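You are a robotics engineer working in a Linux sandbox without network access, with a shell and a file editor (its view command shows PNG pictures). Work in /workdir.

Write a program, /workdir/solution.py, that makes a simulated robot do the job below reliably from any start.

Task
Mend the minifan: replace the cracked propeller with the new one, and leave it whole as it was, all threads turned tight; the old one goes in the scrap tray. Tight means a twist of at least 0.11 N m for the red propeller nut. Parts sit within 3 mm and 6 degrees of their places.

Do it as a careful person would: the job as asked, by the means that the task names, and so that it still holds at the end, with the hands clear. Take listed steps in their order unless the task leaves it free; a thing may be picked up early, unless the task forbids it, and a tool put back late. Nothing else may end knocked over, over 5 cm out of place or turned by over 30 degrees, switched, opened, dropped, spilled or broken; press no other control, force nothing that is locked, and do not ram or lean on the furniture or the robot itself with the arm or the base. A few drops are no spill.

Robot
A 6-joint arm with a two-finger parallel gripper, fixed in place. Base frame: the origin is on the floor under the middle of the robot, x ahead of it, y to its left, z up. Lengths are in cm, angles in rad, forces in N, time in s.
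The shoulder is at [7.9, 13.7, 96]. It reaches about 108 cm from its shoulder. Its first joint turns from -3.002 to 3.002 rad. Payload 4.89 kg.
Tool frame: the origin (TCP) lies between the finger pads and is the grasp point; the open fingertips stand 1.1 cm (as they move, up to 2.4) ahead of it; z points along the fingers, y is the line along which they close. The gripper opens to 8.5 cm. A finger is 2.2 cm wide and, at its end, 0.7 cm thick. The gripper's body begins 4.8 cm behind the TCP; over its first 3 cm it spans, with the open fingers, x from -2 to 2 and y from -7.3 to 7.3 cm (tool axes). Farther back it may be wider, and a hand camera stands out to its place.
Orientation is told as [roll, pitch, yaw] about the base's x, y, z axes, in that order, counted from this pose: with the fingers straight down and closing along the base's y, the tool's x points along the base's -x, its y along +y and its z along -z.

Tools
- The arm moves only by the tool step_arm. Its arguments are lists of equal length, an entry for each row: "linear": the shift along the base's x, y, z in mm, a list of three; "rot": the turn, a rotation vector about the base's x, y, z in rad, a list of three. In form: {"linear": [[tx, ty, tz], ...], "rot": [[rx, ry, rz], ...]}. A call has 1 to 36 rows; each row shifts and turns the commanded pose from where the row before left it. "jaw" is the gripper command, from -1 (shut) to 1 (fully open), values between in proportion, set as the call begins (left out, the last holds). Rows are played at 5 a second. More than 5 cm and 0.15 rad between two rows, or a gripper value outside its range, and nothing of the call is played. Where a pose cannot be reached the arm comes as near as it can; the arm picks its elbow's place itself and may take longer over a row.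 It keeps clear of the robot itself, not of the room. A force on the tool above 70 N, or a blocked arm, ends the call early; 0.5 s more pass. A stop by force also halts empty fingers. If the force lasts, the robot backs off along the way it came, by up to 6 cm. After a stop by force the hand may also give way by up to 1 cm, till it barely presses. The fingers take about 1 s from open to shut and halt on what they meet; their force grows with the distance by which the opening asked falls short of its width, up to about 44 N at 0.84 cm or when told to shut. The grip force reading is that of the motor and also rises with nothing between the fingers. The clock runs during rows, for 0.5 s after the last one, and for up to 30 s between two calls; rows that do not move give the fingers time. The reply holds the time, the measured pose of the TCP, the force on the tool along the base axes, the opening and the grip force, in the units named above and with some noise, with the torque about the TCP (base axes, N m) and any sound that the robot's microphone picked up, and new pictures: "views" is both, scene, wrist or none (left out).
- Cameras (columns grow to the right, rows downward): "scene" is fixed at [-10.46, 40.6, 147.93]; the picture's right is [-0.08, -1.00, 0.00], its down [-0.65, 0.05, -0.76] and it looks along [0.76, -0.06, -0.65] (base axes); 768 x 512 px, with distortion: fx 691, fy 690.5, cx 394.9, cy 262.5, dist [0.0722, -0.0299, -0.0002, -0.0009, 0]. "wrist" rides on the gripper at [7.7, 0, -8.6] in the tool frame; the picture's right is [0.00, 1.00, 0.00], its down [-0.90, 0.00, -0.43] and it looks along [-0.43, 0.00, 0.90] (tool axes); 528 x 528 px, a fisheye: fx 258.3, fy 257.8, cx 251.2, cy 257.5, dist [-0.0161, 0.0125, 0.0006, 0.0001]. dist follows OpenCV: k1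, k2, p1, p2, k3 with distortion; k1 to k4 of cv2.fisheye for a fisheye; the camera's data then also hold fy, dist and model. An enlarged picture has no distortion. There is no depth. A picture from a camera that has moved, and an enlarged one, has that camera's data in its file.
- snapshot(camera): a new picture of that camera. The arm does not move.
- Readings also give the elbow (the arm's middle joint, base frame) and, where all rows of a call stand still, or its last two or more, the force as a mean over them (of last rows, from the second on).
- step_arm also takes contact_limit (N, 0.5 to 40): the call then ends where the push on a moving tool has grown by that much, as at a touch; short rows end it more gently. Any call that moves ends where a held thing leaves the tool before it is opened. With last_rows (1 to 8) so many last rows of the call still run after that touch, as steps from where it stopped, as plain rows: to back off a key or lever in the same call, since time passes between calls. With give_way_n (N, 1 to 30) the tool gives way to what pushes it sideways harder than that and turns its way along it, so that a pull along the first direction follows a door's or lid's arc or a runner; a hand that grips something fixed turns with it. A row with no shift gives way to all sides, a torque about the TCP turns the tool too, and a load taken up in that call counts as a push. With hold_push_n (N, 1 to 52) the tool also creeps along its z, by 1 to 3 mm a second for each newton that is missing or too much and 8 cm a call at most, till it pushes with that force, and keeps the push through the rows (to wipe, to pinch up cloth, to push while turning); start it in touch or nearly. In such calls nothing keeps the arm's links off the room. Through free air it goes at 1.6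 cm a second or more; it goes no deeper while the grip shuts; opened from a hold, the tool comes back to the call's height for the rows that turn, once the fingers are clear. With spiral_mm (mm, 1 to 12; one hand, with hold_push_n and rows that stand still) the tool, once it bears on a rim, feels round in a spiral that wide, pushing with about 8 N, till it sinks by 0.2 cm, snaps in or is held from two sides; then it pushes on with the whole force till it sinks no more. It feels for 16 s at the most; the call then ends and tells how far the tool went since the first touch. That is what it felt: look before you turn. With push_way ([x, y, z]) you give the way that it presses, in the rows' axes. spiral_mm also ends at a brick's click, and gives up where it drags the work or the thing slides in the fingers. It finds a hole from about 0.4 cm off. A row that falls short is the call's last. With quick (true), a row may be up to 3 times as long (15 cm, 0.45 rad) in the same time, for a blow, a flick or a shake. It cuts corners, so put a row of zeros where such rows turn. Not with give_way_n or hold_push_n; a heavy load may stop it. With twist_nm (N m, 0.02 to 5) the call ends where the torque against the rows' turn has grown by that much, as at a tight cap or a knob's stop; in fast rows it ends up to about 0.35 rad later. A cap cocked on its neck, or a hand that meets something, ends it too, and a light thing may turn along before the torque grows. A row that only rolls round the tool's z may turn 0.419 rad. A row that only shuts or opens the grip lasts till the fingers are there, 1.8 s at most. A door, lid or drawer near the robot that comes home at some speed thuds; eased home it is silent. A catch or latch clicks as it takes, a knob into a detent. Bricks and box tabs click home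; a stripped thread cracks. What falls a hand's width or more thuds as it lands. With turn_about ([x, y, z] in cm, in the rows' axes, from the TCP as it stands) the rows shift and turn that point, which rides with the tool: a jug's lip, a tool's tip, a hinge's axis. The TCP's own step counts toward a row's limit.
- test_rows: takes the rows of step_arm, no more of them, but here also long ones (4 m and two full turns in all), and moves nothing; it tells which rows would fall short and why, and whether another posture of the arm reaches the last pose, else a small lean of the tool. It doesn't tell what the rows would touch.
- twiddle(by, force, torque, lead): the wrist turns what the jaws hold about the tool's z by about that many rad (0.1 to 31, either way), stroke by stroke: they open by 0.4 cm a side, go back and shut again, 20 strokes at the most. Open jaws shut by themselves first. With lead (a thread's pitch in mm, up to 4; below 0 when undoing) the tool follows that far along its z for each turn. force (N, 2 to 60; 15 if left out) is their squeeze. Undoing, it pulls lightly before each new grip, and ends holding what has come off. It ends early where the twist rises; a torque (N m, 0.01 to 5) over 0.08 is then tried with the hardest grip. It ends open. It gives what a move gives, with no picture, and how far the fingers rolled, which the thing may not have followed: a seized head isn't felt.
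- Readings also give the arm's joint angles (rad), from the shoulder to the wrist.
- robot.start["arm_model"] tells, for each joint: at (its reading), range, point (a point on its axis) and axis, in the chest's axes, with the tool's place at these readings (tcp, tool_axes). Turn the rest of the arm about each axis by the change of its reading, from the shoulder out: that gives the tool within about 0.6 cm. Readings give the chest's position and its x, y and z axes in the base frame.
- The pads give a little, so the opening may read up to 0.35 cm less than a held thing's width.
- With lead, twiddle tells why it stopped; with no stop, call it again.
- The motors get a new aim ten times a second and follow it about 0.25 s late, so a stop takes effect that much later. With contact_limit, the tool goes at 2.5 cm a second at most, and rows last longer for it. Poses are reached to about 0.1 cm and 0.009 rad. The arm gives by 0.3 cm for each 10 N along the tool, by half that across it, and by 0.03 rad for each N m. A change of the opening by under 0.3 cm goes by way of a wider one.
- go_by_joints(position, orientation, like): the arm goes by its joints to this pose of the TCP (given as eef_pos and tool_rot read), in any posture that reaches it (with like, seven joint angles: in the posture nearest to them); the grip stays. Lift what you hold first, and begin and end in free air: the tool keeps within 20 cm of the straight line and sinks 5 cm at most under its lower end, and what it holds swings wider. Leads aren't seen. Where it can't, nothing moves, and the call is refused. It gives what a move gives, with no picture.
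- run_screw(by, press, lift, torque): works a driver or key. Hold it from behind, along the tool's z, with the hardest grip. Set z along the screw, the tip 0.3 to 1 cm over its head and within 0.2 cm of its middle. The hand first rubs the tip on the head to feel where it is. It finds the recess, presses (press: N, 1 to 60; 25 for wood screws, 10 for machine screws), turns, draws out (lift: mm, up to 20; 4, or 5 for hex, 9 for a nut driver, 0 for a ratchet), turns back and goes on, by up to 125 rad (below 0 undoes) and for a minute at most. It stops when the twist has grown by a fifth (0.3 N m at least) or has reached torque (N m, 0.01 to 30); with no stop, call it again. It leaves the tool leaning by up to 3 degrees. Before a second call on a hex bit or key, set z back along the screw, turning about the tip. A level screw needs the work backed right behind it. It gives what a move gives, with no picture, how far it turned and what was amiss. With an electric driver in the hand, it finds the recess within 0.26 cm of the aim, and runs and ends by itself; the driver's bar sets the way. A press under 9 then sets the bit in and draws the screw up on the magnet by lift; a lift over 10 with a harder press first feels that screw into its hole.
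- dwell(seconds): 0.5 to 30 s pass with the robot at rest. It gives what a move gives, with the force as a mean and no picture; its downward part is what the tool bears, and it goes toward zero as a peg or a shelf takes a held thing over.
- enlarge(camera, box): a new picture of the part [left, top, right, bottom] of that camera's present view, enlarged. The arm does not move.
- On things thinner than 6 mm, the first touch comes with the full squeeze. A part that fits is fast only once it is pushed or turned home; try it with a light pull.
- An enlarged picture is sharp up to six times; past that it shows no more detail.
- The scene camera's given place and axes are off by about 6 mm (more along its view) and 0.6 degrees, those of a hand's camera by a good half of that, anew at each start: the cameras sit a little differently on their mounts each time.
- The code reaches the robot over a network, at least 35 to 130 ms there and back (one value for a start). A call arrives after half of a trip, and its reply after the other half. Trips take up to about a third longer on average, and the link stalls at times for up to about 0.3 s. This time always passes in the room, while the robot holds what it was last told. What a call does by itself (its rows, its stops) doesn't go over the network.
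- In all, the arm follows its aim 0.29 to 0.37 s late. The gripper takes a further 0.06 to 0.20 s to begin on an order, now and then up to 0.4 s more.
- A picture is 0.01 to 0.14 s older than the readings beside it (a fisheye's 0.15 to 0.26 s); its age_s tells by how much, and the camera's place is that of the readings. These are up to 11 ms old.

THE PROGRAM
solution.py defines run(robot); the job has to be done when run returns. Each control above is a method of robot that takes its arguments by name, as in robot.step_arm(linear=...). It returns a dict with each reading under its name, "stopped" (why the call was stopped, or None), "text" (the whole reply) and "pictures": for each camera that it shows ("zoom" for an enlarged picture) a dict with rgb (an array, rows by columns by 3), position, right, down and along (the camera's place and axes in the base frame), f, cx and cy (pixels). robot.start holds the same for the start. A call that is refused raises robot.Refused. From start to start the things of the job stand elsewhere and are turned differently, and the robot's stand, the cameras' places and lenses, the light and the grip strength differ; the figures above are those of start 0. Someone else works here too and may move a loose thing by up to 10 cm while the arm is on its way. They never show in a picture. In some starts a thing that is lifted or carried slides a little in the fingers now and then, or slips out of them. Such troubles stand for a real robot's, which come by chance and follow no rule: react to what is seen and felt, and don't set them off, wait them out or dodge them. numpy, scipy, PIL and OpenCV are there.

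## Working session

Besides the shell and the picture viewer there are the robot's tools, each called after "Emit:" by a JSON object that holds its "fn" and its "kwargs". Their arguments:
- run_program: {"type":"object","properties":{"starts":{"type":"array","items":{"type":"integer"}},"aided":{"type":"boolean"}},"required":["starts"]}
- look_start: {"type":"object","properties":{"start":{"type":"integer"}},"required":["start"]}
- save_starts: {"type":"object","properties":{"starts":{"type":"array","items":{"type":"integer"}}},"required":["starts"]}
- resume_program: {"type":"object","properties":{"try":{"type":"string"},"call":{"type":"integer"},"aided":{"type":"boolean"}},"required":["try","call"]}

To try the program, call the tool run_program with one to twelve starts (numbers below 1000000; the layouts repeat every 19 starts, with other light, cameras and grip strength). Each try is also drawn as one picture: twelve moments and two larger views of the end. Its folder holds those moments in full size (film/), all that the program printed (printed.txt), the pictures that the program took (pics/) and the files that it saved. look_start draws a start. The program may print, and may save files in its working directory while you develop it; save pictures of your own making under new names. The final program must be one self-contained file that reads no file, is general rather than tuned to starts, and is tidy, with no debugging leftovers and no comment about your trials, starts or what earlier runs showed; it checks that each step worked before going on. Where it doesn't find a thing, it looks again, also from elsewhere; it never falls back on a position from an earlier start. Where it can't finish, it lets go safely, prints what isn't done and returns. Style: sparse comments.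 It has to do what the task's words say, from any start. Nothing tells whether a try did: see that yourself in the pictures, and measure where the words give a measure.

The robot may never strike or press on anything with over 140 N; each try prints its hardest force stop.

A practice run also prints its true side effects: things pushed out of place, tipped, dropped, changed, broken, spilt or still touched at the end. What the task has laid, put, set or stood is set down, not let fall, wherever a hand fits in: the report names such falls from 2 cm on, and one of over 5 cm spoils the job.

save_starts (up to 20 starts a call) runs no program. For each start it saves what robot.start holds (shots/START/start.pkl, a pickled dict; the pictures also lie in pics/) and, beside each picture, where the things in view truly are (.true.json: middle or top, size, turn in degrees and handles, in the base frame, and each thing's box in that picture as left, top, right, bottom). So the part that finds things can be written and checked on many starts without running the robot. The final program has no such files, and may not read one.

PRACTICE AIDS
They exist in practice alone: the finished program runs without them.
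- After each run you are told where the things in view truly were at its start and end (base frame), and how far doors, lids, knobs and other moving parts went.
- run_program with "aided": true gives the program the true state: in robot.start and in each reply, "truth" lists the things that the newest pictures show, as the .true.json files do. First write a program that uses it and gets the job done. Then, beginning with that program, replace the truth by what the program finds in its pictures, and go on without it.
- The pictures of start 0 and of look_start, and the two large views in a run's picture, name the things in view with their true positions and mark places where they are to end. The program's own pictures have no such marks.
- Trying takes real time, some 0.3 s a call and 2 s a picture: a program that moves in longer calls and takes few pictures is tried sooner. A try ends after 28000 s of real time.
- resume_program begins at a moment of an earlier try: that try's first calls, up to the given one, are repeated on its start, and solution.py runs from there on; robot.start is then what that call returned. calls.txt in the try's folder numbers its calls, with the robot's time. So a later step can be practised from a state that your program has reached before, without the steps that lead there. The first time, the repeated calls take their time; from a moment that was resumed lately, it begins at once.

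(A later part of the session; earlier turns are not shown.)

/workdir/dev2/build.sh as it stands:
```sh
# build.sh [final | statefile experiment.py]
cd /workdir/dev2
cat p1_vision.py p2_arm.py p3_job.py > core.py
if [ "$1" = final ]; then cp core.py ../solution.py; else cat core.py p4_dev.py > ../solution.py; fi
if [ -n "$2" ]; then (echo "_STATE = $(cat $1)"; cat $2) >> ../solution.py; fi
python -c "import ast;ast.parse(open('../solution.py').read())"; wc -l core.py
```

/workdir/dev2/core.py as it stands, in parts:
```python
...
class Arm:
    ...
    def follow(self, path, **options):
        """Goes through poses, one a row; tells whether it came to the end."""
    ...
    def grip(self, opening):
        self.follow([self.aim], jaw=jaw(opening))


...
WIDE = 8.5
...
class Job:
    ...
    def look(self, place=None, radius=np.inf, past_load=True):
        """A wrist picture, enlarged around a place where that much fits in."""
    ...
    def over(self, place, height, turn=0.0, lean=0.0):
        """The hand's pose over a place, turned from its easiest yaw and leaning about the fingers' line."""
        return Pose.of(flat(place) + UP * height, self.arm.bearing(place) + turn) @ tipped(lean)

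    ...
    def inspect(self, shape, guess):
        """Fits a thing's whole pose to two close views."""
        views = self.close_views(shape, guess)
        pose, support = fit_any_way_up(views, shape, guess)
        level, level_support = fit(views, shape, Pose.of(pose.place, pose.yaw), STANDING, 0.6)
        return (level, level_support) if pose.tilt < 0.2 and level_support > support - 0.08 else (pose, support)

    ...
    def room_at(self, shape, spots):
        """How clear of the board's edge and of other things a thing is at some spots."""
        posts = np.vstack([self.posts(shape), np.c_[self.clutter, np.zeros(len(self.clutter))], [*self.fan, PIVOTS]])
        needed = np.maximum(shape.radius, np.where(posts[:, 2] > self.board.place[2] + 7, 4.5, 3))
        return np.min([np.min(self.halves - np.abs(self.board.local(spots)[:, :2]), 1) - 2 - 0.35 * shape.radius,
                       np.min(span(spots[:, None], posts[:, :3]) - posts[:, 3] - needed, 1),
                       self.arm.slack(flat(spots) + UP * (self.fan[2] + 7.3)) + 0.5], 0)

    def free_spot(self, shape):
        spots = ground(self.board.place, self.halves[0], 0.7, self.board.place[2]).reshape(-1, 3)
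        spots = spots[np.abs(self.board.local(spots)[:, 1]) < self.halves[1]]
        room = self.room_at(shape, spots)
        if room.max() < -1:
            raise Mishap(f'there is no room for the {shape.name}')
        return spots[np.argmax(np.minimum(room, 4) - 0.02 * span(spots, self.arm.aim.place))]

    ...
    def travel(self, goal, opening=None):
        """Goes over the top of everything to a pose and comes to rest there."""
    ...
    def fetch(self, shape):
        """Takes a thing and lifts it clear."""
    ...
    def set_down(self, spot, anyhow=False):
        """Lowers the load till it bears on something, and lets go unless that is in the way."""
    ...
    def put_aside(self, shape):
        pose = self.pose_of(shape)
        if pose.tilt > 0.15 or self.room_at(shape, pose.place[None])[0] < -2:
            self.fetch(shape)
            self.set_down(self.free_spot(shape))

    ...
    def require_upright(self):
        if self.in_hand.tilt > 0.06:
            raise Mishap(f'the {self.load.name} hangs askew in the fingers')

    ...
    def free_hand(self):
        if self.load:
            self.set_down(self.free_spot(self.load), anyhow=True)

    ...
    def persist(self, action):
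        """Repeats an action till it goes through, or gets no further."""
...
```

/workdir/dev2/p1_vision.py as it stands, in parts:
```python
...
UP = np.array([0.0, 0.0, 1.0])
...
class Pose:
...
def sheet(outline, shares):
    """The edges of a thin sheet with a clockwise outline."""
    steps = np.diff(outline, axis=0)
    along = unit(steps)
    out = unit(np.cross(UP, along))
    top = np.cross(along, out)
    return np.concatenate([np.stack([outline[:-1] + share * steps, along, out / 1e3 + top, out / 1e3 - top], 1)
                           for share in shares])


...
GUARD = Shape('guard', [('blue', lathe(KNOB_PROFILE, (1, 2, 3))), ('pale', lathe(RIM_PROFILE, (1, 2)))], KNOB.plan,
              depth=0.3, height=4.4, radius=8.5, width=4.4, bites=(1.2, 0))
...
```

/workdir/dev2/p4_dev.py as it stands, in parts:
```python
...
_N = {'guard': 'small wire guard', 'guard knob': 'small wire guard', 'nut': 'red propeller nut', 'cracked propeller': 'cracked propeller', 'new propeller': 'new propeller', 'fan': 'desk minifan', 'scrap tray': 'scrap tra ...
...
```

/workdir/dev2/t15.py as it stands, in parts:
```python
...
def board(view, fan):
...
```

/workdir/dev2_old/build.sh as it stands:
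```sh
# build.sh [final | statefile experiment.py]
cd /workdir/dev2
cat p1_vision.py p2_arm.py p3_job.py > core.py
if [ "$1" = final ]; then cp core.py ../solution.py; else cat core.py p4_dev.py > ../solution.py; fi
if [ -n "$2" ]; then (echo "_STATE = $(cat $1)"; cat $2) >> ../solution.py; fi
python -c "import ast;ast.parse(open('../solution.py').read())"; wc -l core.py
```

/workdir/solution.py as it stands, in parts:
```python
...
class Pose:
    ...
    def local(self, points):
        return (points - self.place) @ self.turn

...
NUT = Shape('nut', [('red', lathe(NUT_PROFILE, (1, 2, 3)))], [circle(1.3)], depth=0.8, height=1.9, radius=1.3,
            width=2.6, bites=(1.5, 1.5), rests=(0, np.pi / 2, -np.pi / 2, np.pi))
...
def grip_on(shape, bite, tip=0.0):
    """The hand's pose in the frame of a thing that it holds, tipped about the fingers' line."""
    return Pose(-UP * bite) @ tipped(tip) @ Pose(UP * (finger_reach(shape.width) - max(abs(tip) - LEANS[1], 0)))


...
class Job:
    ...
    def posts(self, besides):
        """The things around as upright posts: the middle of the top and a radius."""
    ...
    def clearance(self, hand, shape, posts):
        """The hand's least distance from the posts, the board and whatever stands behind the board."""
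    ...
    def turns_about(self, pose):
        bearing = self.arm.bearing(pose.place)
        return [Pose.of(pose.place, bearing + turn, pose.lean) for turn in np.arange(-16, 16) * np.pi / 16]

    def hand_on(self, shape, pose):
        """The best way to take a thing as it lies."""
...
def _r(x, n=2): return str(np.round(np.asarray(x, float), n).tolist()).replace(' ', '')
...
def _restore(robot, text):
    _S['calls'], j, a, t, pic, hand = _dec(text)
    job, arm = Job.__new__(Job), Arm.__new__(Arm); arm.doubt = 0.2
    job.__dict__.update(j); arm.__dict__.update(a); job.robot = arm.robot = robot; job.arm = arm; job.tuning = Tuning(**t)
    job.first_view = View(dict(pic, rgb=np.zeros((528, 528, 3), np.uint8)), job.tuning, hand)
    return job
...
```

```bash
cd /workdir && grep -B8 -A16 'met something' runs/016_start6/printed.txt | cut -c1-190; echo ======; grep -B8 -A12 'slipped out' runs/016_start7/printed.txt | cut -c1-190;  echo ======; grep -B7 -A6 'met something' runs/016_start7/printed.txt | cut -c1-190; echo ======; grep -B6 -A28 'slipped out' runs/016_start11/printed.txt | cut -c1-190
```

```text
STATE 148 start_nut
 259.8 travel<grasp n8 j [74.01,40.91,91.24] y0.37 e[-0.16,0.06,-0.06] F[0.7,-0.4,0.6] T0.00 w4.24  
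 266.2 travel<grasp n6 cj [74.14,40.99,78.88] y0.37 e[-0.03,0.14,0.21] F[-0.3,0.0,0.2] T-0.01 w4.24  
  PIC 28 confirm<grasp
    fit confirm<grasp nut [74.18,40.84,74.8] moved [0.01,-0.0,0.0] tilt 0.0 q 0.89 
 267.3 grasp<fetch n1  [74.19,40.9,77.94] y0.37 e[0.01,0.06,0.07] F[-0.4,0.3,0.7] T0.00 w4.24  
 269.1 grasp<fetch n5 c [74.13,40.83,76.27] y0.37 e[-0.05,-0.01,0.6] F[1.0,0.1,-0.3] T-0.01 w4.24 row 5: the force on the tool  
 270.0 grasp<fetch n1  [74.04,40.68,78.72] y0.37 e[-0.14,-0.16,0.05] F[0.9,-0.3,0.1] T0.04 w4.30  
Trying again: the fingers met something over the nut.
STATE 154 mend
STATE 154 start_nut
 271.7 sweep<search n5  [74.3,40.78,99.95] y0.37 e[0.17,-0.01,-0.05] F[-0.7,0.5,0.2] T0.00 w4.30  
 273.7 travel<sweep n6 j [69.26,32.08,100.03] y0.29 e[-0.09,-0.04,0.03] F[-0.3,0.3,-0.1] T0.00 w8.53  
  PIC 29 sweep<search
 275.9 travel<sweep n7 j [58.13,43.22,100.02] y0.49 e[0.09,0.0,0.02] F[-0.6,0.5,-0.5] T0.00 w8.53  
  PIC 30 sweep<search
    fit spot_on_board<search fan [51.38,56.95,84.0] moved [-0.02,-0.2,0.0] tilt 0.0 q 0.81 
    ANY search<pose_of nut [74.08,40.6,74.94] from [74.2,40.7,74.8] axis [-0.16,-0.15,0.97] tilt 13.0 q 1.00 
 279.7 travel<close_views n9  [73.96,40.64,91.33] y-0.33 e[-0.12,0.04,0.03] F[0.6,0.2,-0.6] T-0.03 w8.53  
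  PIC 31 close_views<inspect
 283.1 travel<close_views n13  [74.02,40.59,91.22] y1.07 e[-0.06,-0.01,-0.08] F[-0.9,-0.7,1.1] T-0.01 w8.53  
  PIC 32 close_views<inspect
    ANY inspect<search nut [74.14,40.77,74.97] from [74.1,40.6,74.9] axis [-0.1,-0.13,0.99] tilt 9.7 q 0.85 
    fit inspect<search nut [74.21,40.86,74.96] moved [0.07,0.09,-0.01] tilt 0.0 q 0.88 
 292.2 travel<grasp n8 cj [74.08,40.8,78.74] y0.37 e[-0.13,-0.06,-0.09] F[0.1,0.1,-0.1] T0.03 w4.17  
======
 219.6 travel<grasp n6 j [58.81,49.08,91.17] y0.57 e[0.01,-0.27,-0.14] F[0.1,-0.5,-0.2] T-0.01 w5.03  
 225.5 travel<grasp n6 cj [58.83,49.23,79.89] y0.57 e[0.03,-0.12,0.06] F[0.0,0.1,-0.1] T0.02 w5.03  
  PIC 22 confirm<grasp
    fit confirm<grasp new propeller [58.71,49.39,75.31] moved [-0.09,0.04,0.0] tilt 0.0 q 0.96 
 226.5 grasp<fetch n1  [58.68,49.38,79.08] y0.57 e[-0.03,-0.01,0.05] F[0.9,0.7,0.8] T0.01 w5.03  
 228.2 grasp<fetch n5 c [58.7,49.4,76.86] y0.56 e[-0.01,0.01,0.03] F[0.6,-0.1,0.3] T-0.02 w5.03  
 229.7 grasp<fetch n1 j [58.7,49.4,76.86] y0.56 e[-0.01,0.01,0.03] F[-0.2,0.9,0.2] T0.03 w3.32  
 231.4 fetch<bring_to_fan n5  [58.64,49.31,91.3] y0.56 e[-0.07,-0.08,-0.01] F[-0.3,-0.1,0.7] T0.01 w0.92  
Trying again: the new propeller slipped out of the fingers.
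STATE 133 mend
 232.1 sweep<search n2  [58.67,49.3,91.2] y0.56 e[-0.03,-0.08,-8.81] F[-0.6,-0.4,-1.5] T0.00 w0.00 row 1: the held thing left th heard: thud
Trying again: the arm was stopped on its way.
STATE 134 mend
 233.2 sweep<search n2  [58.63,49.33,100.05] y0.56 e[-0.04,0.03,0.04] F[-0.3,0.0,0.8] T-0.01 w0.00  
 234.9 travel<sweep n5 j [51.15,49.88,100.11] y0.64 e[0.02,0.01,0.1] F[0.1,0.2,-0.3] T0.02 w8.53  
  PIC 23 sweep<search
 237.1 travel<sweep n7 j [62.36,38.82,100.04] y0.41 e[0.02,0.04,0.03] F[-0.3,-0.3,0.0] T0.00 w8.53  
  PIC 24 sweep<search
    fit spot_on_board<search fan [44.07,63.92,84.01] moved [0.15,-0.23,0.0] tilt 0.0 q 0.74 
    ANY search<pose_of new propeller [58.53,49.1,75.25] from [58.6,49.1,75.3] axis [0.02,0.0,1.0] tilt 1.1 q 0.98 
    ANY search<pose_of new propeller [58.52,49.09,75.33] from [57.2,48.0,79.8] axis [0.02,0.01,1.0] tilt 1.0 q 0.97 
======
 295.4 travel<grasp n8 j [57.83,37.91,91.2] y0.43 e[0.09,-0.04,-0.11] F[-0.1,-0.2,-0.5] T0.00 w4.22  
 301.8 travel<grasp n6 cj [57.72,37.91,78.67] y0.43 e[-0.02,-0.04,-0.01] F[-0.6,0.6,0.9] T0.02 w4.22  
  PIC 34 confirm<grasp
    fit confirm<grasp nut [57.77,37.95,74.81] moved [0.03,0.01,0.0] tilt 0.0 q 0.90 
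 302.9 grasp<fetch n1  [57.74,38.02,77.86] y0.43 e[-0.03,0.07,-0.02] F[0.1,-0.2,0.5] T0.02 w4.22  
 304.6 grasp<fetch n5 c [57.82,37.99,76.27] y0.42 e[0.05,0.04,0.59] F[0.4,0.0,0.1] T0.00 w4.22 row 5: the force on the tool  
 305.5 grasp<fetch n1  [57.8,37.87,78.68] y0.42 e[0.03,-0.08,-0.0] F[1.1,0.6,-1.0] T-0.01 w4.22  
Trying again: the fingers met something over the nut.
STATE 173 mend
STATE 173 start_nut
 307.2 sweep<search n5  [57.75,37.94,100.05] y0.42 e[-0.03,0.01,0.04] F[0.5,-0.8,0.0] T-0.03 w4.22  
 308.9 travel<sweep n5 j [62.33,38.89,100.07] y0.41 e[-0.01,0.11,0.06] F[-0.8,0.2,-0.5] T0.01 w8.52  
  PIC 35 sweep<search
 311.1 travel<sweep n7 j [51.14,50.02,99.98] y0.63 e[0.01,0.15,-0.03] F[-0.4,-0.9,0.4] T0.01 w8.52  
======
 152.5 regrip_nut<unscrew n1 j [54.84,67.66,86.41] y-2.01 e[-0.01,0.12,0.02] F[-2.7,0.9,0.1] T0.03 w2.55  
 156.2 unscrew<fetch n14  [54.85,67.56,86.5] y-2.69 e[-0.0,0.02,0.02] F[2.2,3.3,0.6] T-0.01 w2.55  
 158.4 pull_is_resisted<unscrew n8 c [54.81,67.44,87.08] y-2.69 e[-0.04,-0.1,-0.0] F[0.0,-0.7,-0.2] T0.00 w2.55  
 159.7 fetch<put_aside n3  [54.88,67.4,88.77] y-2.69 e[0.04,-0.12,0.09] F[-0.6,-0.9,1.2] T0.01 w2.55  
 160.6 fetch<put_aside n1  [54.74,67.6,91.36] y-2.69 e[-0.11,0.1,0.06] F[0.4,-1.0,0.4] T0.01 w2.55  
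 166.3 travel<set_down n24  [66.79,41.63,91.25] y0.49 e[-0.23,0.36,-0.05] F[0.3,-1.0,-0.3] T0.02 w0.02 row 24: the held thing left t heard: thud
Trying again: the nut slipped out of the fingers.
STATE 94 mend
STATE 94 uncover_old
 167.3 sweep<search n2  [66.53,41.72,99.93] y0.49 e[-0.26,0.09,-0.07] F[0.0,0.3,0.2] T-0.02 w0.02  
 169.0 travel<sweep n5 j [72.9,41.99,99.71] y0.39 e[-0.04,0.08,-0.29] F[-0.1,-0.9,-0.6] T0.02 w8.53  
  PIC 13 sweep<search
 171.2 travel<sweep n7 j [61.86,53.31,100.13] y0.59 e[0.14,0.14,0.13] F[0.4,0.2,0.5] T0.01 w8.53  
  PIC 14 sweep<search
    fit spot_on_board<search fan [54.78,67.68,84.0] moved [0.17,-0.06,0.0] tilt 0.0 q 0.73 
    ANY search<pose_of nut [83.31,38.75,75.08] from [83.7,38.6,74.8] axis [-0.19,-0.07,0.98] tilt 11.8 q 1.00 
    ANY search<pose_of nut [82.73,38.93,75.44] from [81.6,39.3,77.8] axis [-0.49,0.11,0.87] tilt 30.0 q 1.00 
    ANY search<pose_of nut [36.91,117.27,79.13] from [36.7,116.9,79.3] axis [0.49,0.53,0.69] tilt 46.7 q 0.90 
 177.8 travel<close_views n10  [83.24,38.93,91.39] y-0.39 e[-0.07,0.18,0.09] F[-0.1,0.1,0.2] T-0.01 w8.53  
  PIC 15 close_views<inspect
 181.4 travel<close_views n14  [83.4,38.72,91.31] y1.01 e[0.09,-0.03,0.01] F[-0.1,0.0,1.4] T0.02 w8.53  
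  PIC 16 close_views<inspect
    ANY inspect<search nut [83.45,38.92,75.21] from [83.3,38.8,75.1] axis [0.02,-0.1,0.99] tilt 5.9 q 0.88 
    fit inspect<search nut [83.45,38.99,75.18] moved [-0.0,0.07,-0.04] tilt 0.0 q 0.85 
 188.0 travel<grasp n8 cj [83.4,38.83,79.08] y0.32 e[-0.05,-0.16,0.03] F[0.3,-0.5,0.5] T0.01 w4.20  
  PIC 17 confirm<grasp
    fit confirm<grasp nut [83.45,39.0,75.18] moved [0.0,0.01,0.0] tilt 0.0 q 0.89 
 189.0 grasp<fetch n1  [83.32,38.97,78.34] y0.32 e[-0.13,-0.03,0.09] F[0.5,-0.2,0.2] T-0.01 w4.20  
 190.6 grasp<fetch n5 c [83.49,39.03,76.15] y0.31 e[0.04,0.03,0.1] F[-0.6,0.0,-0.2] T-0.02 w4.20  
 192.1 grasp<fetch n1 j [83.5,39.04,76.13] y0.31 e[0.05,0.04,0.07] F[-0.7,-0.9,0.7] T-0.02 w2.55  
 194.0 fetch<put_aside n6  [83.55,39.22,91.37] y0.31 e[0.09,0.21,0.07] F[0.1,0.7,0.3] T-0.04 w2.55  
 196.0 travel<set_down n5  [67.28,41.2,91.37] y0.41 e[0.2,-0.09,0.07] F[0.2,0.4,0.1] T-0.01 w2.55  
 202.1 travel<set_down n6 c [67.16,41.2,79.47] y0.41 e[0.08,-0.09,0.21] F[-0.3,-0.5,-0.4] T-0.03 w2.55  
  PIC 18 check_slide<set_down
    SLIDE nut [-0.06,0.0,-0.95] tilt 0.3 was [-0.06,0.0,-0.95] true None None
```

```bash
cd /workdir/dev2 && ls ../runs/016_start6/*.txt | xargs -n1 basename | tr '\n' ' '; cat u6.py | head -30; cat > u8.py <<'E'
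import sys; sys.path.insert(0,'/workdir')
import glob, numpy as np, cv2
import solution as S
from solution import *
from solution import _restore,_r
def job_at(run,name):
    f=sorted(glob.glob(f'/workdir/runs/{run}/state_*_{name}.txt'),key=lambda f:int(f.split('_')[-1-len(name.split('_'))]))[0]
    return _restore(None,eval(open(f).read()))
if __name__=='__main__':
  for run in ('016_start6','016_start7','016_start9'):
    j=job_at(run,'start_nut')
    print(run,{s.name:_r(j.board.local(p.place),1) for s,p in j.poses.items()},_r(j.halves),_r(j.board.local(j.fan)))
    pose=j.poses[NUT]; posts=j.posts(NUT)
    print([ '%.2f'%j.clearance(t@grip_on(NUT,1.5),NUT,posts) for t in j.turns_about(pose)[8:25]])
    h=j.hand_on(NUT,pose); print(h.yaw)
    j=job_at(run,'uncover_old'); print(' at survey',{s.name:_r(j.board.local(p.place),1) for s,p in j.poses.items()},len(j.clutter))
E
python u8.py
```

```text
calls.txt printed.txt state_0_mend.txt state_105_scrap_old.txt state_126_mount_new.txt state_148_start_nut.txt state_154_mend.txt state_154_start_nut.txt state_183_tighten_nut.txt state_18_uncover_old.txt state_240_mount_guard.txt state_261_withdraw.txt from ld import *
import types
# offline check of planning functions
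d=pickle.load(open('/workdir/shots/10/start.pkl','rb'))
rob=types.SimpleNamespace(start=d); j=Job(rob)
v=load('011_start10',2); j.fan=np.array([51.1,78.0,84.0]); j.board,j.halves,j.clutter=find_board(v,j.fan)
print(r(j.board.place),j.board.yaw,j.halves,len(j.clutter))
j.poses={s:Pose(j.fan+UP*SEATS[s]) for s in (NUT,NEW)}
def show(sh,p):
    t0=time.time()
    try:
        h=j.hand_on(sh,p); ih=h.inverse()@p
        print(sh.name,'hand',r(h.place),'roll %.2f tilt %.0f'%(wrap(h.yaw-j.arm.bearing(h.place)),np.degrees(h.tilt)),'in-hand tilt %.0f'%np.degrees(ih.tilt),'clear %.2f slack %.1f'%(j.clearance(h,sh,j.posts(sh)),j.arm.slack(h(UP*3),h.axis)),'rest',r(best_rest(sh,ih)),'%.1fs'%(time.time()-t0))
        j.load,j.in_hand,j.arm.aim=sh,ih,h; s=j.free_spot(sh); g=j.hand_for(s); print('   ceiling %.1f'%j.ceiling,'spot',r(s),'hand',r(g.place),'roll %.2f tilt %.0f'%(wrap(g.yaw-j.arm.bearing(g.place)),np.degrees(g.tilt)),'thing',r((g@ih).place),'%.0f'%np.degrees((g@ih).tilt),'clear %.2f'%j.clearance(g,sh,j.posts(sh)),'%.1fs'%(time.time()-t0)); j.load=None
    except Mishap as m: print(m)
show(GUARD,Pose(j.fan+UP*3.2)); show(NUT,Pose(j.fan+UP*1))
show(GUARD,Pose.of([39.29,81.24,82.22],0,np.radians([-12,-47.4,0])))
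for y in (0,1,2,3,4,5): show(NUT,Pose.of([66,58,74.2],y)@tipped(np.pi/2)@Pose(UP*.95))
show(NUT,Pose.of([66,58,72.9],0)@tipped(np.pi))
show(OLD,Pose.of([66,58,72.9],0)@tipped(np.pi))
show(NUT,Pose.of(j.fan+[7,-7,-9.2],0)); show(NUT,Pose.of(j.fan+[-6.5,-6.5,-9.2],0))
del j.poses[NEW]
show(NUT,Pose.of(j.fan+[3,-3,-4],1)@tipped(np.pi/2)@Pose(UP*.95))
016_start6 {'guard': '[30.1,1.4,4.4]', 'nut': '[-20.4,-6.9,1.9]', 'scrap tray': '[-32.1,-0.1,2.2]', 'cracked propeller': '[-32.1,-0.0,2.8]', 'new propeller': '[7.1,-2.0,10.2]'} [41.08,12.41] [7.13,-1.95,11.1]
['2.80', '2.97', '2.97', '2.97', '2.97', '2.97', '2.97', '2.97', '2.97', '2.88', '2.38', '2.00', '1.78', '1.76', '1.95', '2.32', '2.80']
0.3704001649334539
 at survey {'guard': '[7.1,-1.9,14.3]', 'nut': '[7.1,-1.9,12.1]', 'new propeller': '[-13.7,3.3,2.4]', 'scrap tray': '[-32.4,-0.1,2.2]'} 92
016_start7 {'guard': '[30.1,1.2,4.4]', 'nut': '[-20.9,6.7,1.9]', 'scrap tray': '[-32.4,-0.2,2.2]', 'cracked propeller': '[-32.4,-0.1,2.8]', 'new propeller': '[7.0,-2.0,10.2]'} [41.08,12.68] [7.12,-1.98,11.1]
['2.97', '2.97', '2.97', '2.97', '2.86', '2.39', '2.06', '1.90', '1.95', '2.20', '2.61', '2.93', '2.94', '2.95', '2.92', '2.97', '2.97']
0.42228491671981283
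 at survey {'guard': '[7.1,-2.0,14.3]', 'nut': '[7.1,-2.0,12.1]', 'new propeller': '[-13.5,-2.1,2.4]', 'scrap tray': '[-32.4,-0.2,2.2]'} 93
016_start9 {'guard': '[29.4,3.8,4.4]', 'nut': '[-20.7,6.6,1.9]', 'scrap tray': '[-32.2,0.1,2.2]', 'cracked propeller': '[-32.4,0.0,2.8]', 'new propeller': '[7.1,-1.9,10.2]'} [41.01,12.55] [7.04,-1.94,11.1]
['2.97', '2.97', '2.97', '2.97', '2.97', '2.53', '2.18', '2.02', '2.06', '2.30', '2.70', '2.81', '2.81', '2.85', '2.80', '2.86', '2.97']
0.37666480014929593
 at survey {'guard': '[7.1,-1.9,14.3]', 'nut': '[7.1,-1.9,12.1]', 'new propeller': '[-13.4,-2.0,2.4]', 'scrap tray': '[-32.2,-0.1,2.2]'} 90
```

```bash
cd /workdir/dev2 && python - <<'E'
s=open('p1_vision.py').read()
s=s.replace("""    return np.concatenate([np.stack([outline[:-1] + share * steps, along, out / 1e3 + top, out / 1e3 - top], 1)
                           for share in shares])
""","""    return np.stack([np.stack([outline[:-1] + share * steps, along, out / 1e3 + top, out / 1e3 - top], 1)
                     for share in shares], 1).reshape(-1, 4, 3)
""")
open('p1_vision.py','w').write(s)
E
sh build.sh && cat > u9.py <<'E'
from u8 import *
for s in (6,7,8,9,11,12):
    run=f'016_start{s}'
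    j=job_at(run,'uncover_old'); j.arm.aim=Pose(j.fan+UP*7)
    g=j.free_spot(GUARD); rg=j.room_at(GUARD,g[None])[0]; j.poses[GUARD]=Pose(g+UP*4.4)
    n=j.free_spot(NUT); print(run,{s.name:_r(j.board.local(p.place)[:2],1) for s,p in j.poses.items() if s is not NUT},'guard room %.1f'%rg,'nut',_r(j.board.local(n),1),'room %.1f'%j.room_at(NUT,n[None])[0])
E
python u9.py
cat > x_drop.py <<'E'

def _truth(job, shape, tag):
    t = job.robot.snapshot(camera='wrist').get('truth', []) 
    if not any(x['name'] == _N[shape.name] for x in t): t = job.robot.snapshot(camera='scene').get('truth', [])
    U, V = np.array([1, -1, 0]) / 2 ** .5, np.array([1, 1, 0]) / 2 ** .5
    print('##', tag, [(x['name'], 'uv', _r([(x['centre'] - job.fan) @ U, (x['centre'] - job.fan) @ V], 1), x.get('centre'), x.get('tilt'), x.get('yaw')) for x in t if x['name'] in (_N[shape.name], 'desk minifan')])
def _drop(job, shape, u, v, lean=0.0, height=None, turn=0.0):
    print('######## DROP', shape.name, u, v, lean, height)
    def get():
        job.free_hand(); job.fetch(shape); job.require_upright(); return True
    if not job.persist(get): return False
    U, V = np.array([1, -1, 0]) / 2 ** .5, np.array([1, 1, 0]) / 2 ** .5
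    job.travel(job.over(job.fan + u * U + v * V, height or job.ceiling, turn, lean))
    job.arm.grip(shape.width + 1.0); job.arm.follow([job.arm.aim] * 12); job.load = None
    _truth(job, shape, 'landed')
    def back():
        job.free_hand(); job.put_aside(shape); return True
    ok = job.persist(back)
    _truth(job, shape, 'recovered' if ok else 'FAILED')
    return ok
E
cat x_drop.py > x2.py; cat >> x2.py <<'E'
def _experiment(job):
    global ATTEMPTS
    ATTEMPTS = 3
    for u, v, lean, h in ((20, 0, 0, None), (20, 2, 0.3, None), (20, 2, 0.9, 78), (18, 2, 0.6, 84), (14, 0, 0.1, None), (20, 0, 0.15, None)):
        if not _drop(job, NUT, u, v, lean, h): break
E
sh build.sh ../runs/016_start9/state_149_start_nut.txt x2.py
```

```text
1156 core.py
1156 core.pyTraceback (most recent call last):
  File "/workdir/dev2/u9.py", line 6, in <module>
    n=j.free_spot(NUT); print(run,{s.name:_r(j.board.local(p.place)[:2],1) for s,p in j.poses.items() if s is not NUT},'guard room %.1f'%rg,'nut',_r(j.board.local(n),1),'room %.1f'%j.room_at(NUT,n[None])[0])
                                          ^^
NameError: name '_r' is not defined
```

Emit:
{"fn": "resume_program", "kwargs": {"try": "016_start9", "call": 149, "aided": true}}

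```text
start 9: the program ran to its end; ended at 623 s after 158 calls; force stops 0; side effects: desk nut on the floor; picture: runs/017_start9/film.png
truly, at the start (base frame, cm): new propeller middle [76.3, 52.7, 74.1], turned -45.0 degrees; red propeller nut middle [61.8, 67.6, 84.1], turned -45.0 degrees; small wire guard middle [61.8, 67.6, 85.0], turned -45.0 degrees; cracked propeller middle [61.8, 67.2, 81.9], turned -45.0 degrees; scrap tray top [88.0, 38.6, 73.3], turned -45.0 degrees
truly, at the end (base frame, cm): small wire guard middle [42.0, 79.3, 75.1], turned -30.0 degrees; cracked propeller middle [88.1, 38.0, 74.5], turned -69.0 degrees; scrap tray top [88.3, 38.3, 73.3], turned -44.0 degrees; grease brush middle [48.4, 97.9, 72.4], turned -45.0 degrees; small oil cup middle [43.8, 107.5, 73.4], turned -45.0 degrees; guard nut middle [57.2, 101.1, 72.8], turned -45.0 degrees; spinner nut middle [62.2, 93.4, 73.3], turned -45.0 degrees; rim ring clip middle [50.1, 118.7, 72.7], turned to 80.0 degrees (shut 0.0, open 80.0)
truly, parts that move: left table drawer slides from 0 (shut) to 300 (open) mm: 0 at the start, 0 to 0 on the way, 0 at the end; right table drawer slides from 0 (shut) to 300 (open) mm: 0 at the start, 0 to 0 on the way, 0 at the end; rim ring clip turns from 0 (shut) to 80 (open) degrees: 80 at the start, 80 to 80 on the way, 80 at the end
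.0] tilt 0.0 q 0.00 ERR [9.53,104.52,85.27] truetilt 180
 586.5 travel<close_views n14  [26.8,86.65,95.38] y0.52 e[-0.04,0.0,0.11] F[-0.5,0.2,-0.2] T0.03 w8.52  
  PIC 49 close_views<inspect
 589.9 travel<close_views n13  [26.88,86.64,95.39] y1.91 e[0.04,-0.01,0.12] F[-0.4,-0.5,0.5] T-0.01 w8.52  
  PIC 50 close_views<inspect
    ANY inspect<search nut [31.7,106.87,88.78] from [31.7,106.9,88.8] axis [-0.27,0.29,0.92] tilt 23.2 q 0.00 ERR [10.9,101.07,86.88] truetilt 180
    fit inspect<search nut [31.7,106.87,88.78] moved [0.0,0.0,0.0] tilt 0.0 q 0.00 ERR [10.9,101.07,86.88] truetilt 180
 595.5 travel<close_views n13  [23.63,88.13,92.41] y0.56 e[-0.15,0.03,0.15] F[-0.4,0.4,0.1] T-0.01 w8.52  
  PIC 51 close_views<inspect
 599.1 travel<close_views n14  [23.76,88.2,92.28] y1.96 e[-0.02,0.1,0.02] F[-0.5,-0.7,-0.7] T-0.01 w8.52  
  PIC 52 close_views<inspect
    ANY inspect<search nut [28.89,113.49,85.73] from [28.9,113.5,85.7] axis [-0.28,0.32,0.91] tilt 25.1 q 0.00 ERR [8.09,107.69,83.83] truetilt 180
    fit inspect<search nut [28.89,113.49,85.73] moved [0.0,0.0,0.0] tilt 0.0 q 0.00 ERR [8.09,107.69,83.83] truetilt 180
 604.3 travel<sweep n11 j [46.46,76.01,99.99] y0.93 e[0.22,-0.19,-0.01] F[0.3,0.1,-0.1] T-0.01 w8.52  
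  PIC 53 sweep<search
    fit spot_on_board<search fan [61.63,67.64,84.0] moved [0.04,-0.21,0.0] tilt 0.0 q 0.78 ERR [-0.17,0.04,-0.0] truetilt 0
    ANY search<pose_of nut [28.86,113.35,85.79] from [29.4,113.0,85.3] axis [-0.29,0.26,0.92] tilt 23.3 q 0.69 ERR [8.06,107.55,83.89] truetilt 180
    ANY search<pose_of nut [30.33,110.32,87.17] from [30.4,109.9,86.8] axis [-0.24,0.29,0.93] tilt 21.9 q 0.86 ERR [9.53,104.52,85.27] truetilt 180
    ANY search<pose_of nut [28.04,116.64,82.66] from [28.0,117.2,83.8] axis [0.44,-0.62,-0.65] tilt 130.3 q 0.81 ERR [7.24,110.84,80.76] truetilt 180
 616.9 travel<close_views n10  [22.55,88.81,91.24] y0.57 e[-0.2,0.18,-0.06] F[-0.6,-0.5,-0.8] T0.01 w8.52  
  PIC 54 close_views<inspect
 620.5 travel<close_views n14  [22.67,88.75,91.44] y1.97 e[-0.08,0.12,0.14] F[-1.1,-0.4,-0.8] T-0.02 w8.52  
  PIC 55 close_views<inspect
    ANY inspect<search nut [28.04,116.64,82.66] from [28.0,116.6,82.7] axis [0.44,-0.62,-0.65] tilt 130.3 q 0.00 ERR [7.24,110.84,80.76] truetilt 180
    fit inspect<search nut [28.04,116.64,82.66] moved [0.0,0.0,0.0] tilt 0.0 q 0.00 ERR [7.24,110.84,80.76] truetilt 180
Trying again: the nut is not found.
## FAILED [('red propeller nut', 'uv', '[14.7,-72.7]', [20.8, 5.8, 0.9], 180, -167.0)]
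```

```bash
cd /workdir && grep -E '^##|Trying|Traceback|Error|SLIDE|heard|ANY inspect' runs/017_start9/printed.txt | cut -c1-200 | head -40
```

```text
######## DROP nut 20 0 0 None
 278.7  n1 j [75.69,53.45,91.34] y0.49 e[-0.25,0.03,0.04] F[0.1,0.0,-0.6] T0.03 w3.58  heard: thud
## landed [('red propeller nut', 'uv', '[20.1,-0.3]', [75.8, 53.1, 73.8], 0, -84.0), ('desk minifan', 'uv', '[-0.1,0.0]', [61.8, 67.6, 78.4], 0, -44.0)]
    ANY inspect<search nut [75.76,53.05,74.93] from [75.6,52.9,74.9] axis [-0.03,-0.14,0.99] tilt 8.3 q 0.86 ERR [-0.04,-0.05,0.13] truetilt 0
    SLIDE nut [0.01,0.0,-0.92] tilt 0.3 was [0.01,0.0,-0.92] true [0.08,-0.0,-0.92] 1
## recovered [('red propeller nut', 'uv', '[14.5,-8.9]', [65.8, 51.0, 73.8], 0, -82.0), ('desk minifan', 'uv', '[-0.1,0.0]', [61.8, 67.6, 78.4], 0, -44.0)]
######## DROP nut 20 2 0.3 None
 336.2  n1 j [71.2,50.0,91.21] y0.51 e[0.0,-0.06,-0.07] F[-0.2,-0.3,0.9] T-0.04 w3.56  heard: thud
## landed [('red propeller nut', 'uv', '[11.9,-10.8]', [62.6, 51.5, 73.8], 0, -82.0), ('desk minifan', 'uv', '[-0.1,0.0]', [61.8, 67.6, 78.4], 0, -44.0)]
    ANY inspect<search nut [62.64,51.95,72.86] from [62.7,51.3,74.9] axis [0.07,0.27,-0.96] tilt 163.6 q 0.85 ERR [0.04,0.45,-1.94] truetilt 0
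Trying again: the fingers met something over the nut.
    ANY inspect<search nut [62.52,51.44,74.93] from [62.5,51.5,74.8] axis [-0.04,-0.13,0.99] tilt 7.6 q 0.85 ERR [-0.08,-0.06,0.13] truetilt 0
## recovered [('red propeller nut', 'uv', '[11.9,-10.8]', [62.6, 51.5, 73.8], 0, -82.0), ('desk minifan', 'uv', '[-0.1,0.0]', [61.8, 67.6, 78.4], 0, -44.0)]
######## DROP nut 20 2 0.9 78
 408.7  n1 j [61.51,42.61,77.65] y0.51 e[0.13,0.08,-0.31] F[0.3,-0.3,-0.5] T0.02 w3.59  heard: thud, thud
## landed [('red propeller nut', 'uv', '[14.7,-72.7]', [20.8, 5.8, 0.9], 180, -167.0), ('desk minifan', 'uv', '[-0.1,0.0]', [61.8, 67.6, 78.4], 0, -44.0)]
    ANY inspect<search nut [62.78,97.4,83.35] from [62.8,97.4,83.4] axis [0.11,-0.38,-0.92] tilt 156.6 q 0.00 ERR [41.98,91.6,81.45] truetilt 180
    ANY inspect<search nut [29.49,109.61,87.06] from [29.5,109.6,87.1] axis [-0.21,0.34,0.91] tilt 23.8 q 0.00 ERR [8.69,103.81,85.16] truetilt 180
    ANY inspect<search nut [28.59,113.01,85.71] from [28.6,113.0,85.7] axis [-0.28,0.26,0.92] tilt 22.6 q 0.00 ERR [7.79,107.21,83.81] truetilt 180
    ANY inspect<search nut [31.06,106.67,88.82] from [31.1,106.7,88.8] axis [-0.53,0.51,0.68] tilt 47.5 q 0.00 ERR [10.26,100.87,86.92] truetilt 180
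Trying again: the nut is not found.
    ANY inspect<search nut [30.2,109.97,87.27] from [30.2,110.0,87.3] axis [-0.31,0.28,0.91] tilt 24.6 q 0.00 ERR [9.4,104.17,85.37] truetilt 180
    ANY inspect<search nut [31.5,106.78,88.78] from [31.5,106.8,88.8] axis [-0.35,0.28,0.89] tilt 26.6 q 0.00 ERR [10.7,100.98,86.88] truetilt 180
    ANY inspect<search nut [28.84,113.47,85.75] from [28.8,113.5,85.7] axis [-0.33,0.29,0.9] tilt 26.2 q 0.00 ERR [8.04,107.67,83.85] truetilt 180
Trying again: the nut is not found.
    ANY inspect<search nut [63.11,97.4,83.21] from [63.1,97.4,83.2] axis [0.08,-0.44,-0.89] tilt 153.2 q 0.00 ERR [42.31,91.6,81.31] truetilt 180
    ANY inspect<search nut [30.33,110.32,87.17] from [30.3,110.3,87.2] axis [-0.24,0.29,0.93] tilt 21.9 q 0.00 ERR [9.53,104.52,85.27] truetilt 180
    ANY inspect<search nut [31.7,106.87,88.78] from [31.7,106.9,88.8] axis [-0.27,0.29,0.92] tilt 23.2 q 0.00 ERR [10.9,101.07,86.88] truetilt 180
    ANY inspect<search nut [28.89,113.49,85.73] from [28.9,113.5,85.7] axis [-0.28,0.32,0.91] tilt 25.1 q 0.00 ERR [8.09,107.69,83.83] truetilt 180
    ANY inspect<search nut [28.04,116.64,82.66] from [28.0,116.6,82.7] axis [0.44,-0.62,-0.65] tilt 130.3 q 0.00 ERR [7.24,110.84,80.76] truetilt 180
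Trying again: the nut is not found.
## FAILED [('red propeller nut', 'uv', '[14.7,-72.7]', [20.8, 5.8, 0.9], 180, -167.0)]
```

View /workdir/runs/017_start9/film.png

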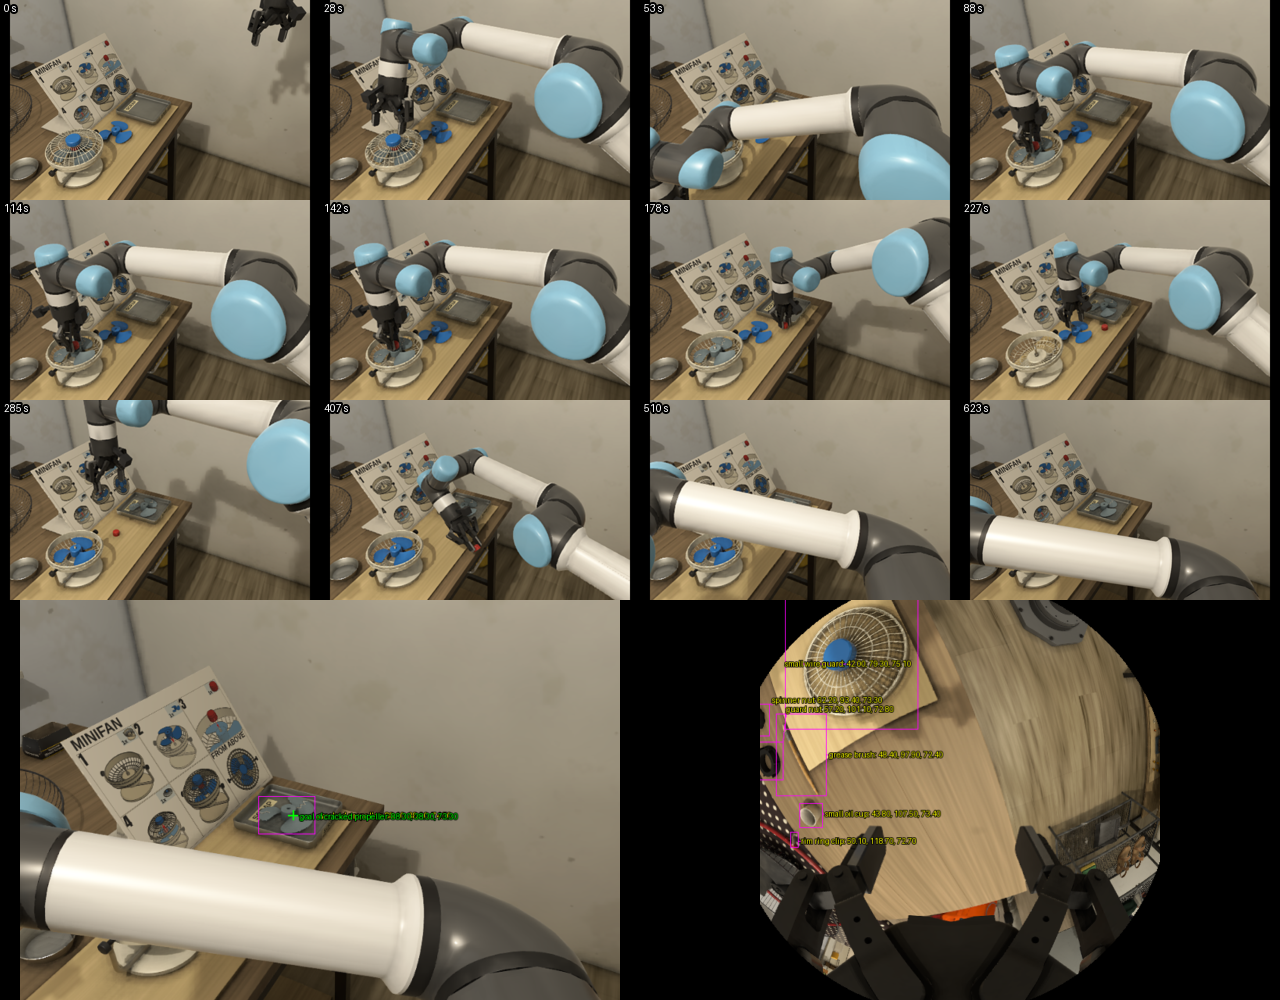

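```bash
cd /workdir/dev2 && cat x_drop.py > x3.py; cat >> x3.py <<'E'
def _turn(job, shape, rests):
    keep = shape.rests; shape.rests = rests
    try:
        job.fetch(shape); job.set_down(job.free_spot(shape))
    except Mishap as m: print('## mishap', m)
    shape.rests = keep
    _truth(job, shape, 'laid %s' % (rests,))
    p = job.poses.get(shape)
    if p is not None:
        for turn in (0, 1.57, -1.57, 2.6):
            job.travel(job.over(p.place, p.place[2] + 6, turn), WIDE); job.look(p.place, shape.radius + 2)
        job.inspect(shape, p)
def _experiment(job):
    _turn(job, NUT, (np.pi / 2, -np.pi / 2))
    _turn(job, NUT, (np.pi,))
    _turn(job, NUT, (np.pi / 2, -np.pi / 2))
    _turn(job, NUT, (0,))
E
sh build.sh ../runs/016_start9/state_149_start_nut.txt x3.py; sed -i 's/^from u8 import \*/from u8 import *\nfrom u8 import _r/' u9.py; python u9.py
```

```text
1156 core.py
016_start6 {'guard': '[30.2,1.4]', 'new propeller': '[-13.7,3.3]', 'scrap tray': '[-32.4,-0.1]'} guard room 4.0 nut [-9.4,-7.8,0.0] room 2.1
016_start7 {'guard': '[30.2,1.3]', 'new propeller': '[-13.5,-2.1]', 'scrap tray': '[-32.4,-0.2]'} guard room 4.0 nut [-7.5,8.1,0.0] room 2.1
016_start8 {'guard': '[28.7,4.5]', 'new propeller': '[-13.5,6.7]', 'scrap tray': '[-32.0,-0.2]'} guard room 2.9 nut [-17.3,-2.9,0.0] room 2.1
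016_start9 {'guard': '[29.2,4.0]', 'new propeller': '[-13.4,-2.0]', 'scrap tray': '[-32.2,-0.1]'} guard room 3.5 nut [-7.4,8.0,0.0] room 2.0
016_start11 {'guard': '[30.2,2.6]', 'new propeller': '[-13.2,-2.3]', 'scrap tray': '[-32.1,-0.5]'} guard room 4.1 nut [-7.0,7.6,0.0] room 2.0
016_start12 {'guard': '[27.7,4.6]', 'new propeller': '[-13.1,1.1]', 'scrap tray': '[-32.2,-0.3]'} guard room 2.9 nut [-5.5,8.8,0.0] room 1.3
```

Emit:
{"fn": "resume_program", "kwargs": {"try": "016_start9", "call": 149, "aided": true}}

```text
start 9: the program ran to its end; ended at 509 s after 107 calls; force stops 0; side effects: none; picture: runs/018_start9/film.png
truly, at the start (base frame, cm): new propeller middle [76.3, 52.7, 74.1], turned -45.0 degrees; red propeller nut middle [61.8, 67.6, 84.1], turned -45.0 degrees; small wire guard middle [61.8, 67.6, 85.0], turned -45.0 degrees; cracked propeller middle [61.8, 67.2, 81.9], turned -45.0 degrees; scrap tray top [88.0, 38.6, 73.3], turned -45.0 degrees
truly, at the end (base frame, cm): new propeller middle [61.7, 67.2, 81.9], turned -44.0 degrees; red propeller nut middle [73.6, 42.5, 73.8], turned 21.0 degrees; small wire guard middle [42.0, 79.3, 75.1], turned -30.0 degrees; cracked propeller middle [88.1, 38.0, 74.5], turned -69.0 degrees; scrap tray top [88.3, 38.3, 73.3], turned -44.0 degrees; scrap tray middle [88.3, 38.3, 74.0], turned -44.0 degrees; repair board middle [65.4, 61.2, 72.4], turned -45.0 degrees; minifan leaflet middle [99.1, 58.8, 85.3], turned -45.0 degrees; right table drawer middle [78.5, 50.6, 61.1], slid to 0.0 (shut 0.0, open 30.0); desk minifan middle [61.8, 67.6, 78.4], turned -44.0 degrees
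truly, parts that move: right table drawer slides from 0 (shut) to 300 (open) mm: 0 at the start, 0 to 0 on the way, 0 at the end
21  
 449.4 grasp<fetch n1 j [71.38,42.18,76.04] y0.34 e[0.0,-0.11,-0.05] F[0.8,-0.3,1.4] T-0.06 w2.56  
 451.3 fetch n6  [71.27,41.98,91.16] y0.34 e[-0.11,-0.3,-0.14] F[0.1,-0.5,0.1] T-0.01 w2.56  
 456.5 travel<set_down n20  [74.11,41.05,91.23] y-0.78 e[0.16,-0.14,-0.07] F[0.1,-0.7,-0.1] T0.00 w2.56  
 462.7 travel<set_down n6 c [74.1,41.1,78.97] y-0.78 e[0.15,-0.09,-0.13] F[-0.1,0.6,0.3] T0.00 w2.56  
  PIC 25 check_slide<set_down
    SLIDE nut [-0.27,-0.1,-2.28] tilt 28.8 was [-0.56,0.0,-1.89] true [-0.93,0.01,-1.59] 5
 465.0 set_down n7  [74.06,42.02,79.98] y-0.39 e[0.12,-0.09,-0.02] F[0.1,-0.1,-0.9] T-0.03 w2.56  
 466.7 set_down n5 c [74.06,42.14,77.66] y-0.39 e[0.12,0.03,0.06] F[-0.4,-0.2,0.0] T0.02 w2.56  
 469.4 set_down n16 c [74.06,42.11,76.26] y-0.39 e[0.11,0.0,1.65] F[0.9,0.8,0.8] T-0.02 w2.56 row 10: the force on the tool 
 470.7 release<set_down n1 j [74.06,42.11,76.26] y-0.39 e[0.11,0.0,-0.0] F[0.2,0.1,0.3] T-0.01 w4.14  
 472.2 release<set_down n4  [75.33,41.73,79.01] y-0.39 e[0.03,0.16,0.1] F[0.3,-0.4,0.6] T0.02 w4.14  
  PIC 26 confirm<set_down
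    fit confirm<set_down nut [73.51,42.44,74.92] moved [0.82,-0.06,-0.0] tilt 6.2 q 0.96 ERR [-0.09,-0.06,0.12] truetilt 0
## laid (0,) [('red propeller nut', 'uv', '[26.0,-9.4]', [73.6, 42.5, 73.8], 0, 21.0), ('desk minifan', 'uv', '[-0.1,0.0]', [61.8, 67.6, 78.4], 0, -44.0)]
 473.6 travel n3  [75.55,41.5,91.48] y-0.39 e[0.24,-0.11,0.18] F[-0.2,0.5,0.5] T-0.01 w4.14  
 476.5 travel n11 j [73.63,42.3,91.19] y0.39 e[0.12,-0.14,-0.11] F[-0.4,-1.0,0.0] T0.00 w8.48  
 482.0 travel n6 cj [73.59,42.33,80.8] y0.39 e[0.08,-0.11,-0.12] F[-0.7,0.7,0.1] T-0.03 w8.48  
  PIC 27 
 485.8 travel n15 cj [73.57,42.31,80.85] y1.96 e[0.06,-0.13,-0.07] F[-0.4,0.3,0.8] T0.01 w8.48  
  PIC 28 
 491.7 travel n26 cj [73.53,42.4,80.78] y-1.18 e[0.02,-0.04,-0.14] F[0.0,0.5,-0.8] T0.04 w8.48  
  PIC 29 
 499.1 travel n33 cj [73.47,42.28,80.81] y2.99 e[-0.04,-0.16,-0.11] F[0.4,0.2,-0.3] T0.01 w8.48  
  PIC 30 
 505.3 travel<close_views n27  [73.59,42.45,91.28] y-0.31 e[0.08,0.01,-0.02] F[-0.1,0.5,-0.2] T0.00 w8.48  
  PIC 31 close_views<inspect
 508.7 travel<close_views n13  [73.63,42.35,91.12] y1.09 e[0.12,-0.09,-0.18] F[-0.2,-0.3,-0.3] T-0.01 w8.48  
  PIC 32 close_views<inspect
    ANY inspect nut [73.68,42.81,72.94] from [73.5,42.4,74.9] axis [0.1,0.24,-0.97] tilt 165.0 q 0.88 ERR [0.08,0.31,-1.86] truetilt 0
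    fit inspect nut [73.57,42.48,74.9] moved [-0.1,-0.34,1.96] tilt 0.0 q 0.83 ERR [-0.03,-0.02,0.1] truetilt 0
```

```bash
cd /workdir && grep -E '^##|Trying|Traceback|Error|SLIDE|heard|ANY inspect|fit conf' runs/018_start9/printed.txt | cut -c1-200 | head -40; cat dev2/pv.py; python dev2/pv.py 018_start9 8 190 $(seq 1 32)
```

```text
    fit confirm<grasp nut [75.57,41.85,74.8] moved [0.16,-0.02,-0.0] tilt 0.0 q 0.74 ERR [0.07,0.05,-0.0] truetilt 0
    SLIDE nut [0.52,0.0,-1.53] tilt 34.3 was [0.52,0.0,-1.53] true [-1.58,-0.01,-1.11] 89
    fit confirm<set_down nut [71.91,42.81,74.23] moved [-0.07,-0.27,-0.0] tilt 88.8 q 0.81 ERR [-0.69,0.41,-1.77] truetilt 90
## laid (1.5707963267948966, -1.5707963267948966) [('red propeller nut', 'uv', '[25.4,-10.2]', [72.6, 42.4, 74.2], 90, 57.0), ('desk minifan', 'uv', '[-0.1,0.0]', [61.8, 67.6, 78.4], 0, -44.0)]
    ANY inspect nut [71.8,42.9,74.45] from [71.9,42.8,74.2] axis [-0.85,0.53,-0.03] tilt 91.9 q 0.84 ERR [-0.8,0.5,-1.55] truetilt 90
    fit confirm<grasp nut [71.77,42.9,74.23] moved [-0.14,0.09,-0.0] tilt 88.8 q 0.99 ERR [-0.83,0.5,-1.77] truetilt 90
## mishap the fingers met something over the nut
## laid (3.141592653589793,) [('red propeller nut', 'uv', '[25.4,-10.2]', [72.6, 42.4, 74.2], 90, 57.0), ('desk minifan', 'uv', '[-0.1,0.0]', [61.8, 67.6, 78.4], 0, -44.0)]
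    ANY inspect<search nut [71.82,42.9,74.36] from [72.8,42.2,75.1] axis [-0.86,0.52,0.01] tilt 89.6 q 0.81 ERR [-0.78,0.5,-1.64] truetilt 90
    fit confirm<grasp nut [71.82,42.77,74.36] moved [-0.0,-0.13,-0.0] tilt 89.6 q 0.72 ERR [-0.78,0.37,-1.64] truetilt 90
    SLIDE nut [-1.08,-0.01,-2.11] tilt 88.4 was [-1.27,0.0,-1.83] true [-0.28,-0.04,-0.2] 89
    fit confirm<set_down nut [71.74,42.32,74.17] moved [-0.17,0.1,-0.0] tilt 90.0 q 0.69 ERR [-0.86,-0.28,-1.83] truetilt 89
## laid (1.5707963267948966, -1.5707963267948966) [('red propeller nut', 'uv', '[25.3,-10.0]', [72.6, 42.6, 74.2], 89, 111.0), ('desk minifan', 'uv', '[-0.1,0.0]', [61.8, 67.6, 78.4], 0, -44.0)]
    ANY inspect nut [73.63,43.1,74.73] from [71.7,42.3,74.2] axis [0.79,0.38,0.47] tilt 62.0 q 0.72 ERR [1.03,0.5,-1.27] truetilt 89
    fit confirm<grasp nut [72.01,42.33,74.17] moved [0.27,0.02,0.0] tilt 90.0 q 0.90 ERR [-0.59,-0.27,-1.83] truetilt 89
    SLIDE nut [-0.27,-0.1,-2.28] tilt 28.8 was [-0.56,0.0,-1.89] true [-0.93,0.01,-1.59] 5
    fit confirm<set_down nut [73.51,42.44,74.92] moved [0.82,-0.06,-0.0] tilt 6.2 q 0.96 ERR [-0.09,-0.06,0.12] truetilt 0
## laid (0,) [('red propeller nut', 'uv', '[26.0,-9.4]', [73.6, 42.5, 73.8], 0, 21.0), ('desk minifan', 'uv', '[-0.1,0.0]', [61.8, 67.6, 78.4], 0, -44.0)]
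    ANY inspect nut [73.68,42.81,72.94] from [73.5,42.4,74.9] axis [0.1,0.24,-0.97] tilt 165.0 q 0.88 ERR [0.08,0.31,-1.86] truetilt 0
import sys,pickle,glob,cv2,numpy as np
run,cols,size=sys.argv[1],int(sys.argv[2]),int(sys.argv[3]); ims=[]
for n in sys.argv[4:]:
    f=glob.glob(f'/workdir/runs/{run}/{int(n):03d}_*.pkl')[0]
    i=cv2.resize(cv2.imdecode(pickle.load(open(f,'rb'))['picture']['rgb'],1)[...,::-1],(size,size),interpolation=cv2.INTER_AREA)
    cv2.putText(i,f.split('/')[-1][:-4],(3,14),0,.45,(0,255,255)); ims.append(i)
while len(ims)%cols: ims.append(ims[0]*0)
cv2.imwrite('/tmp/m1.png',np.vstack([np.hstack(ims[k:k+cols]) for k in range(0,len(ims),cols)]))
```

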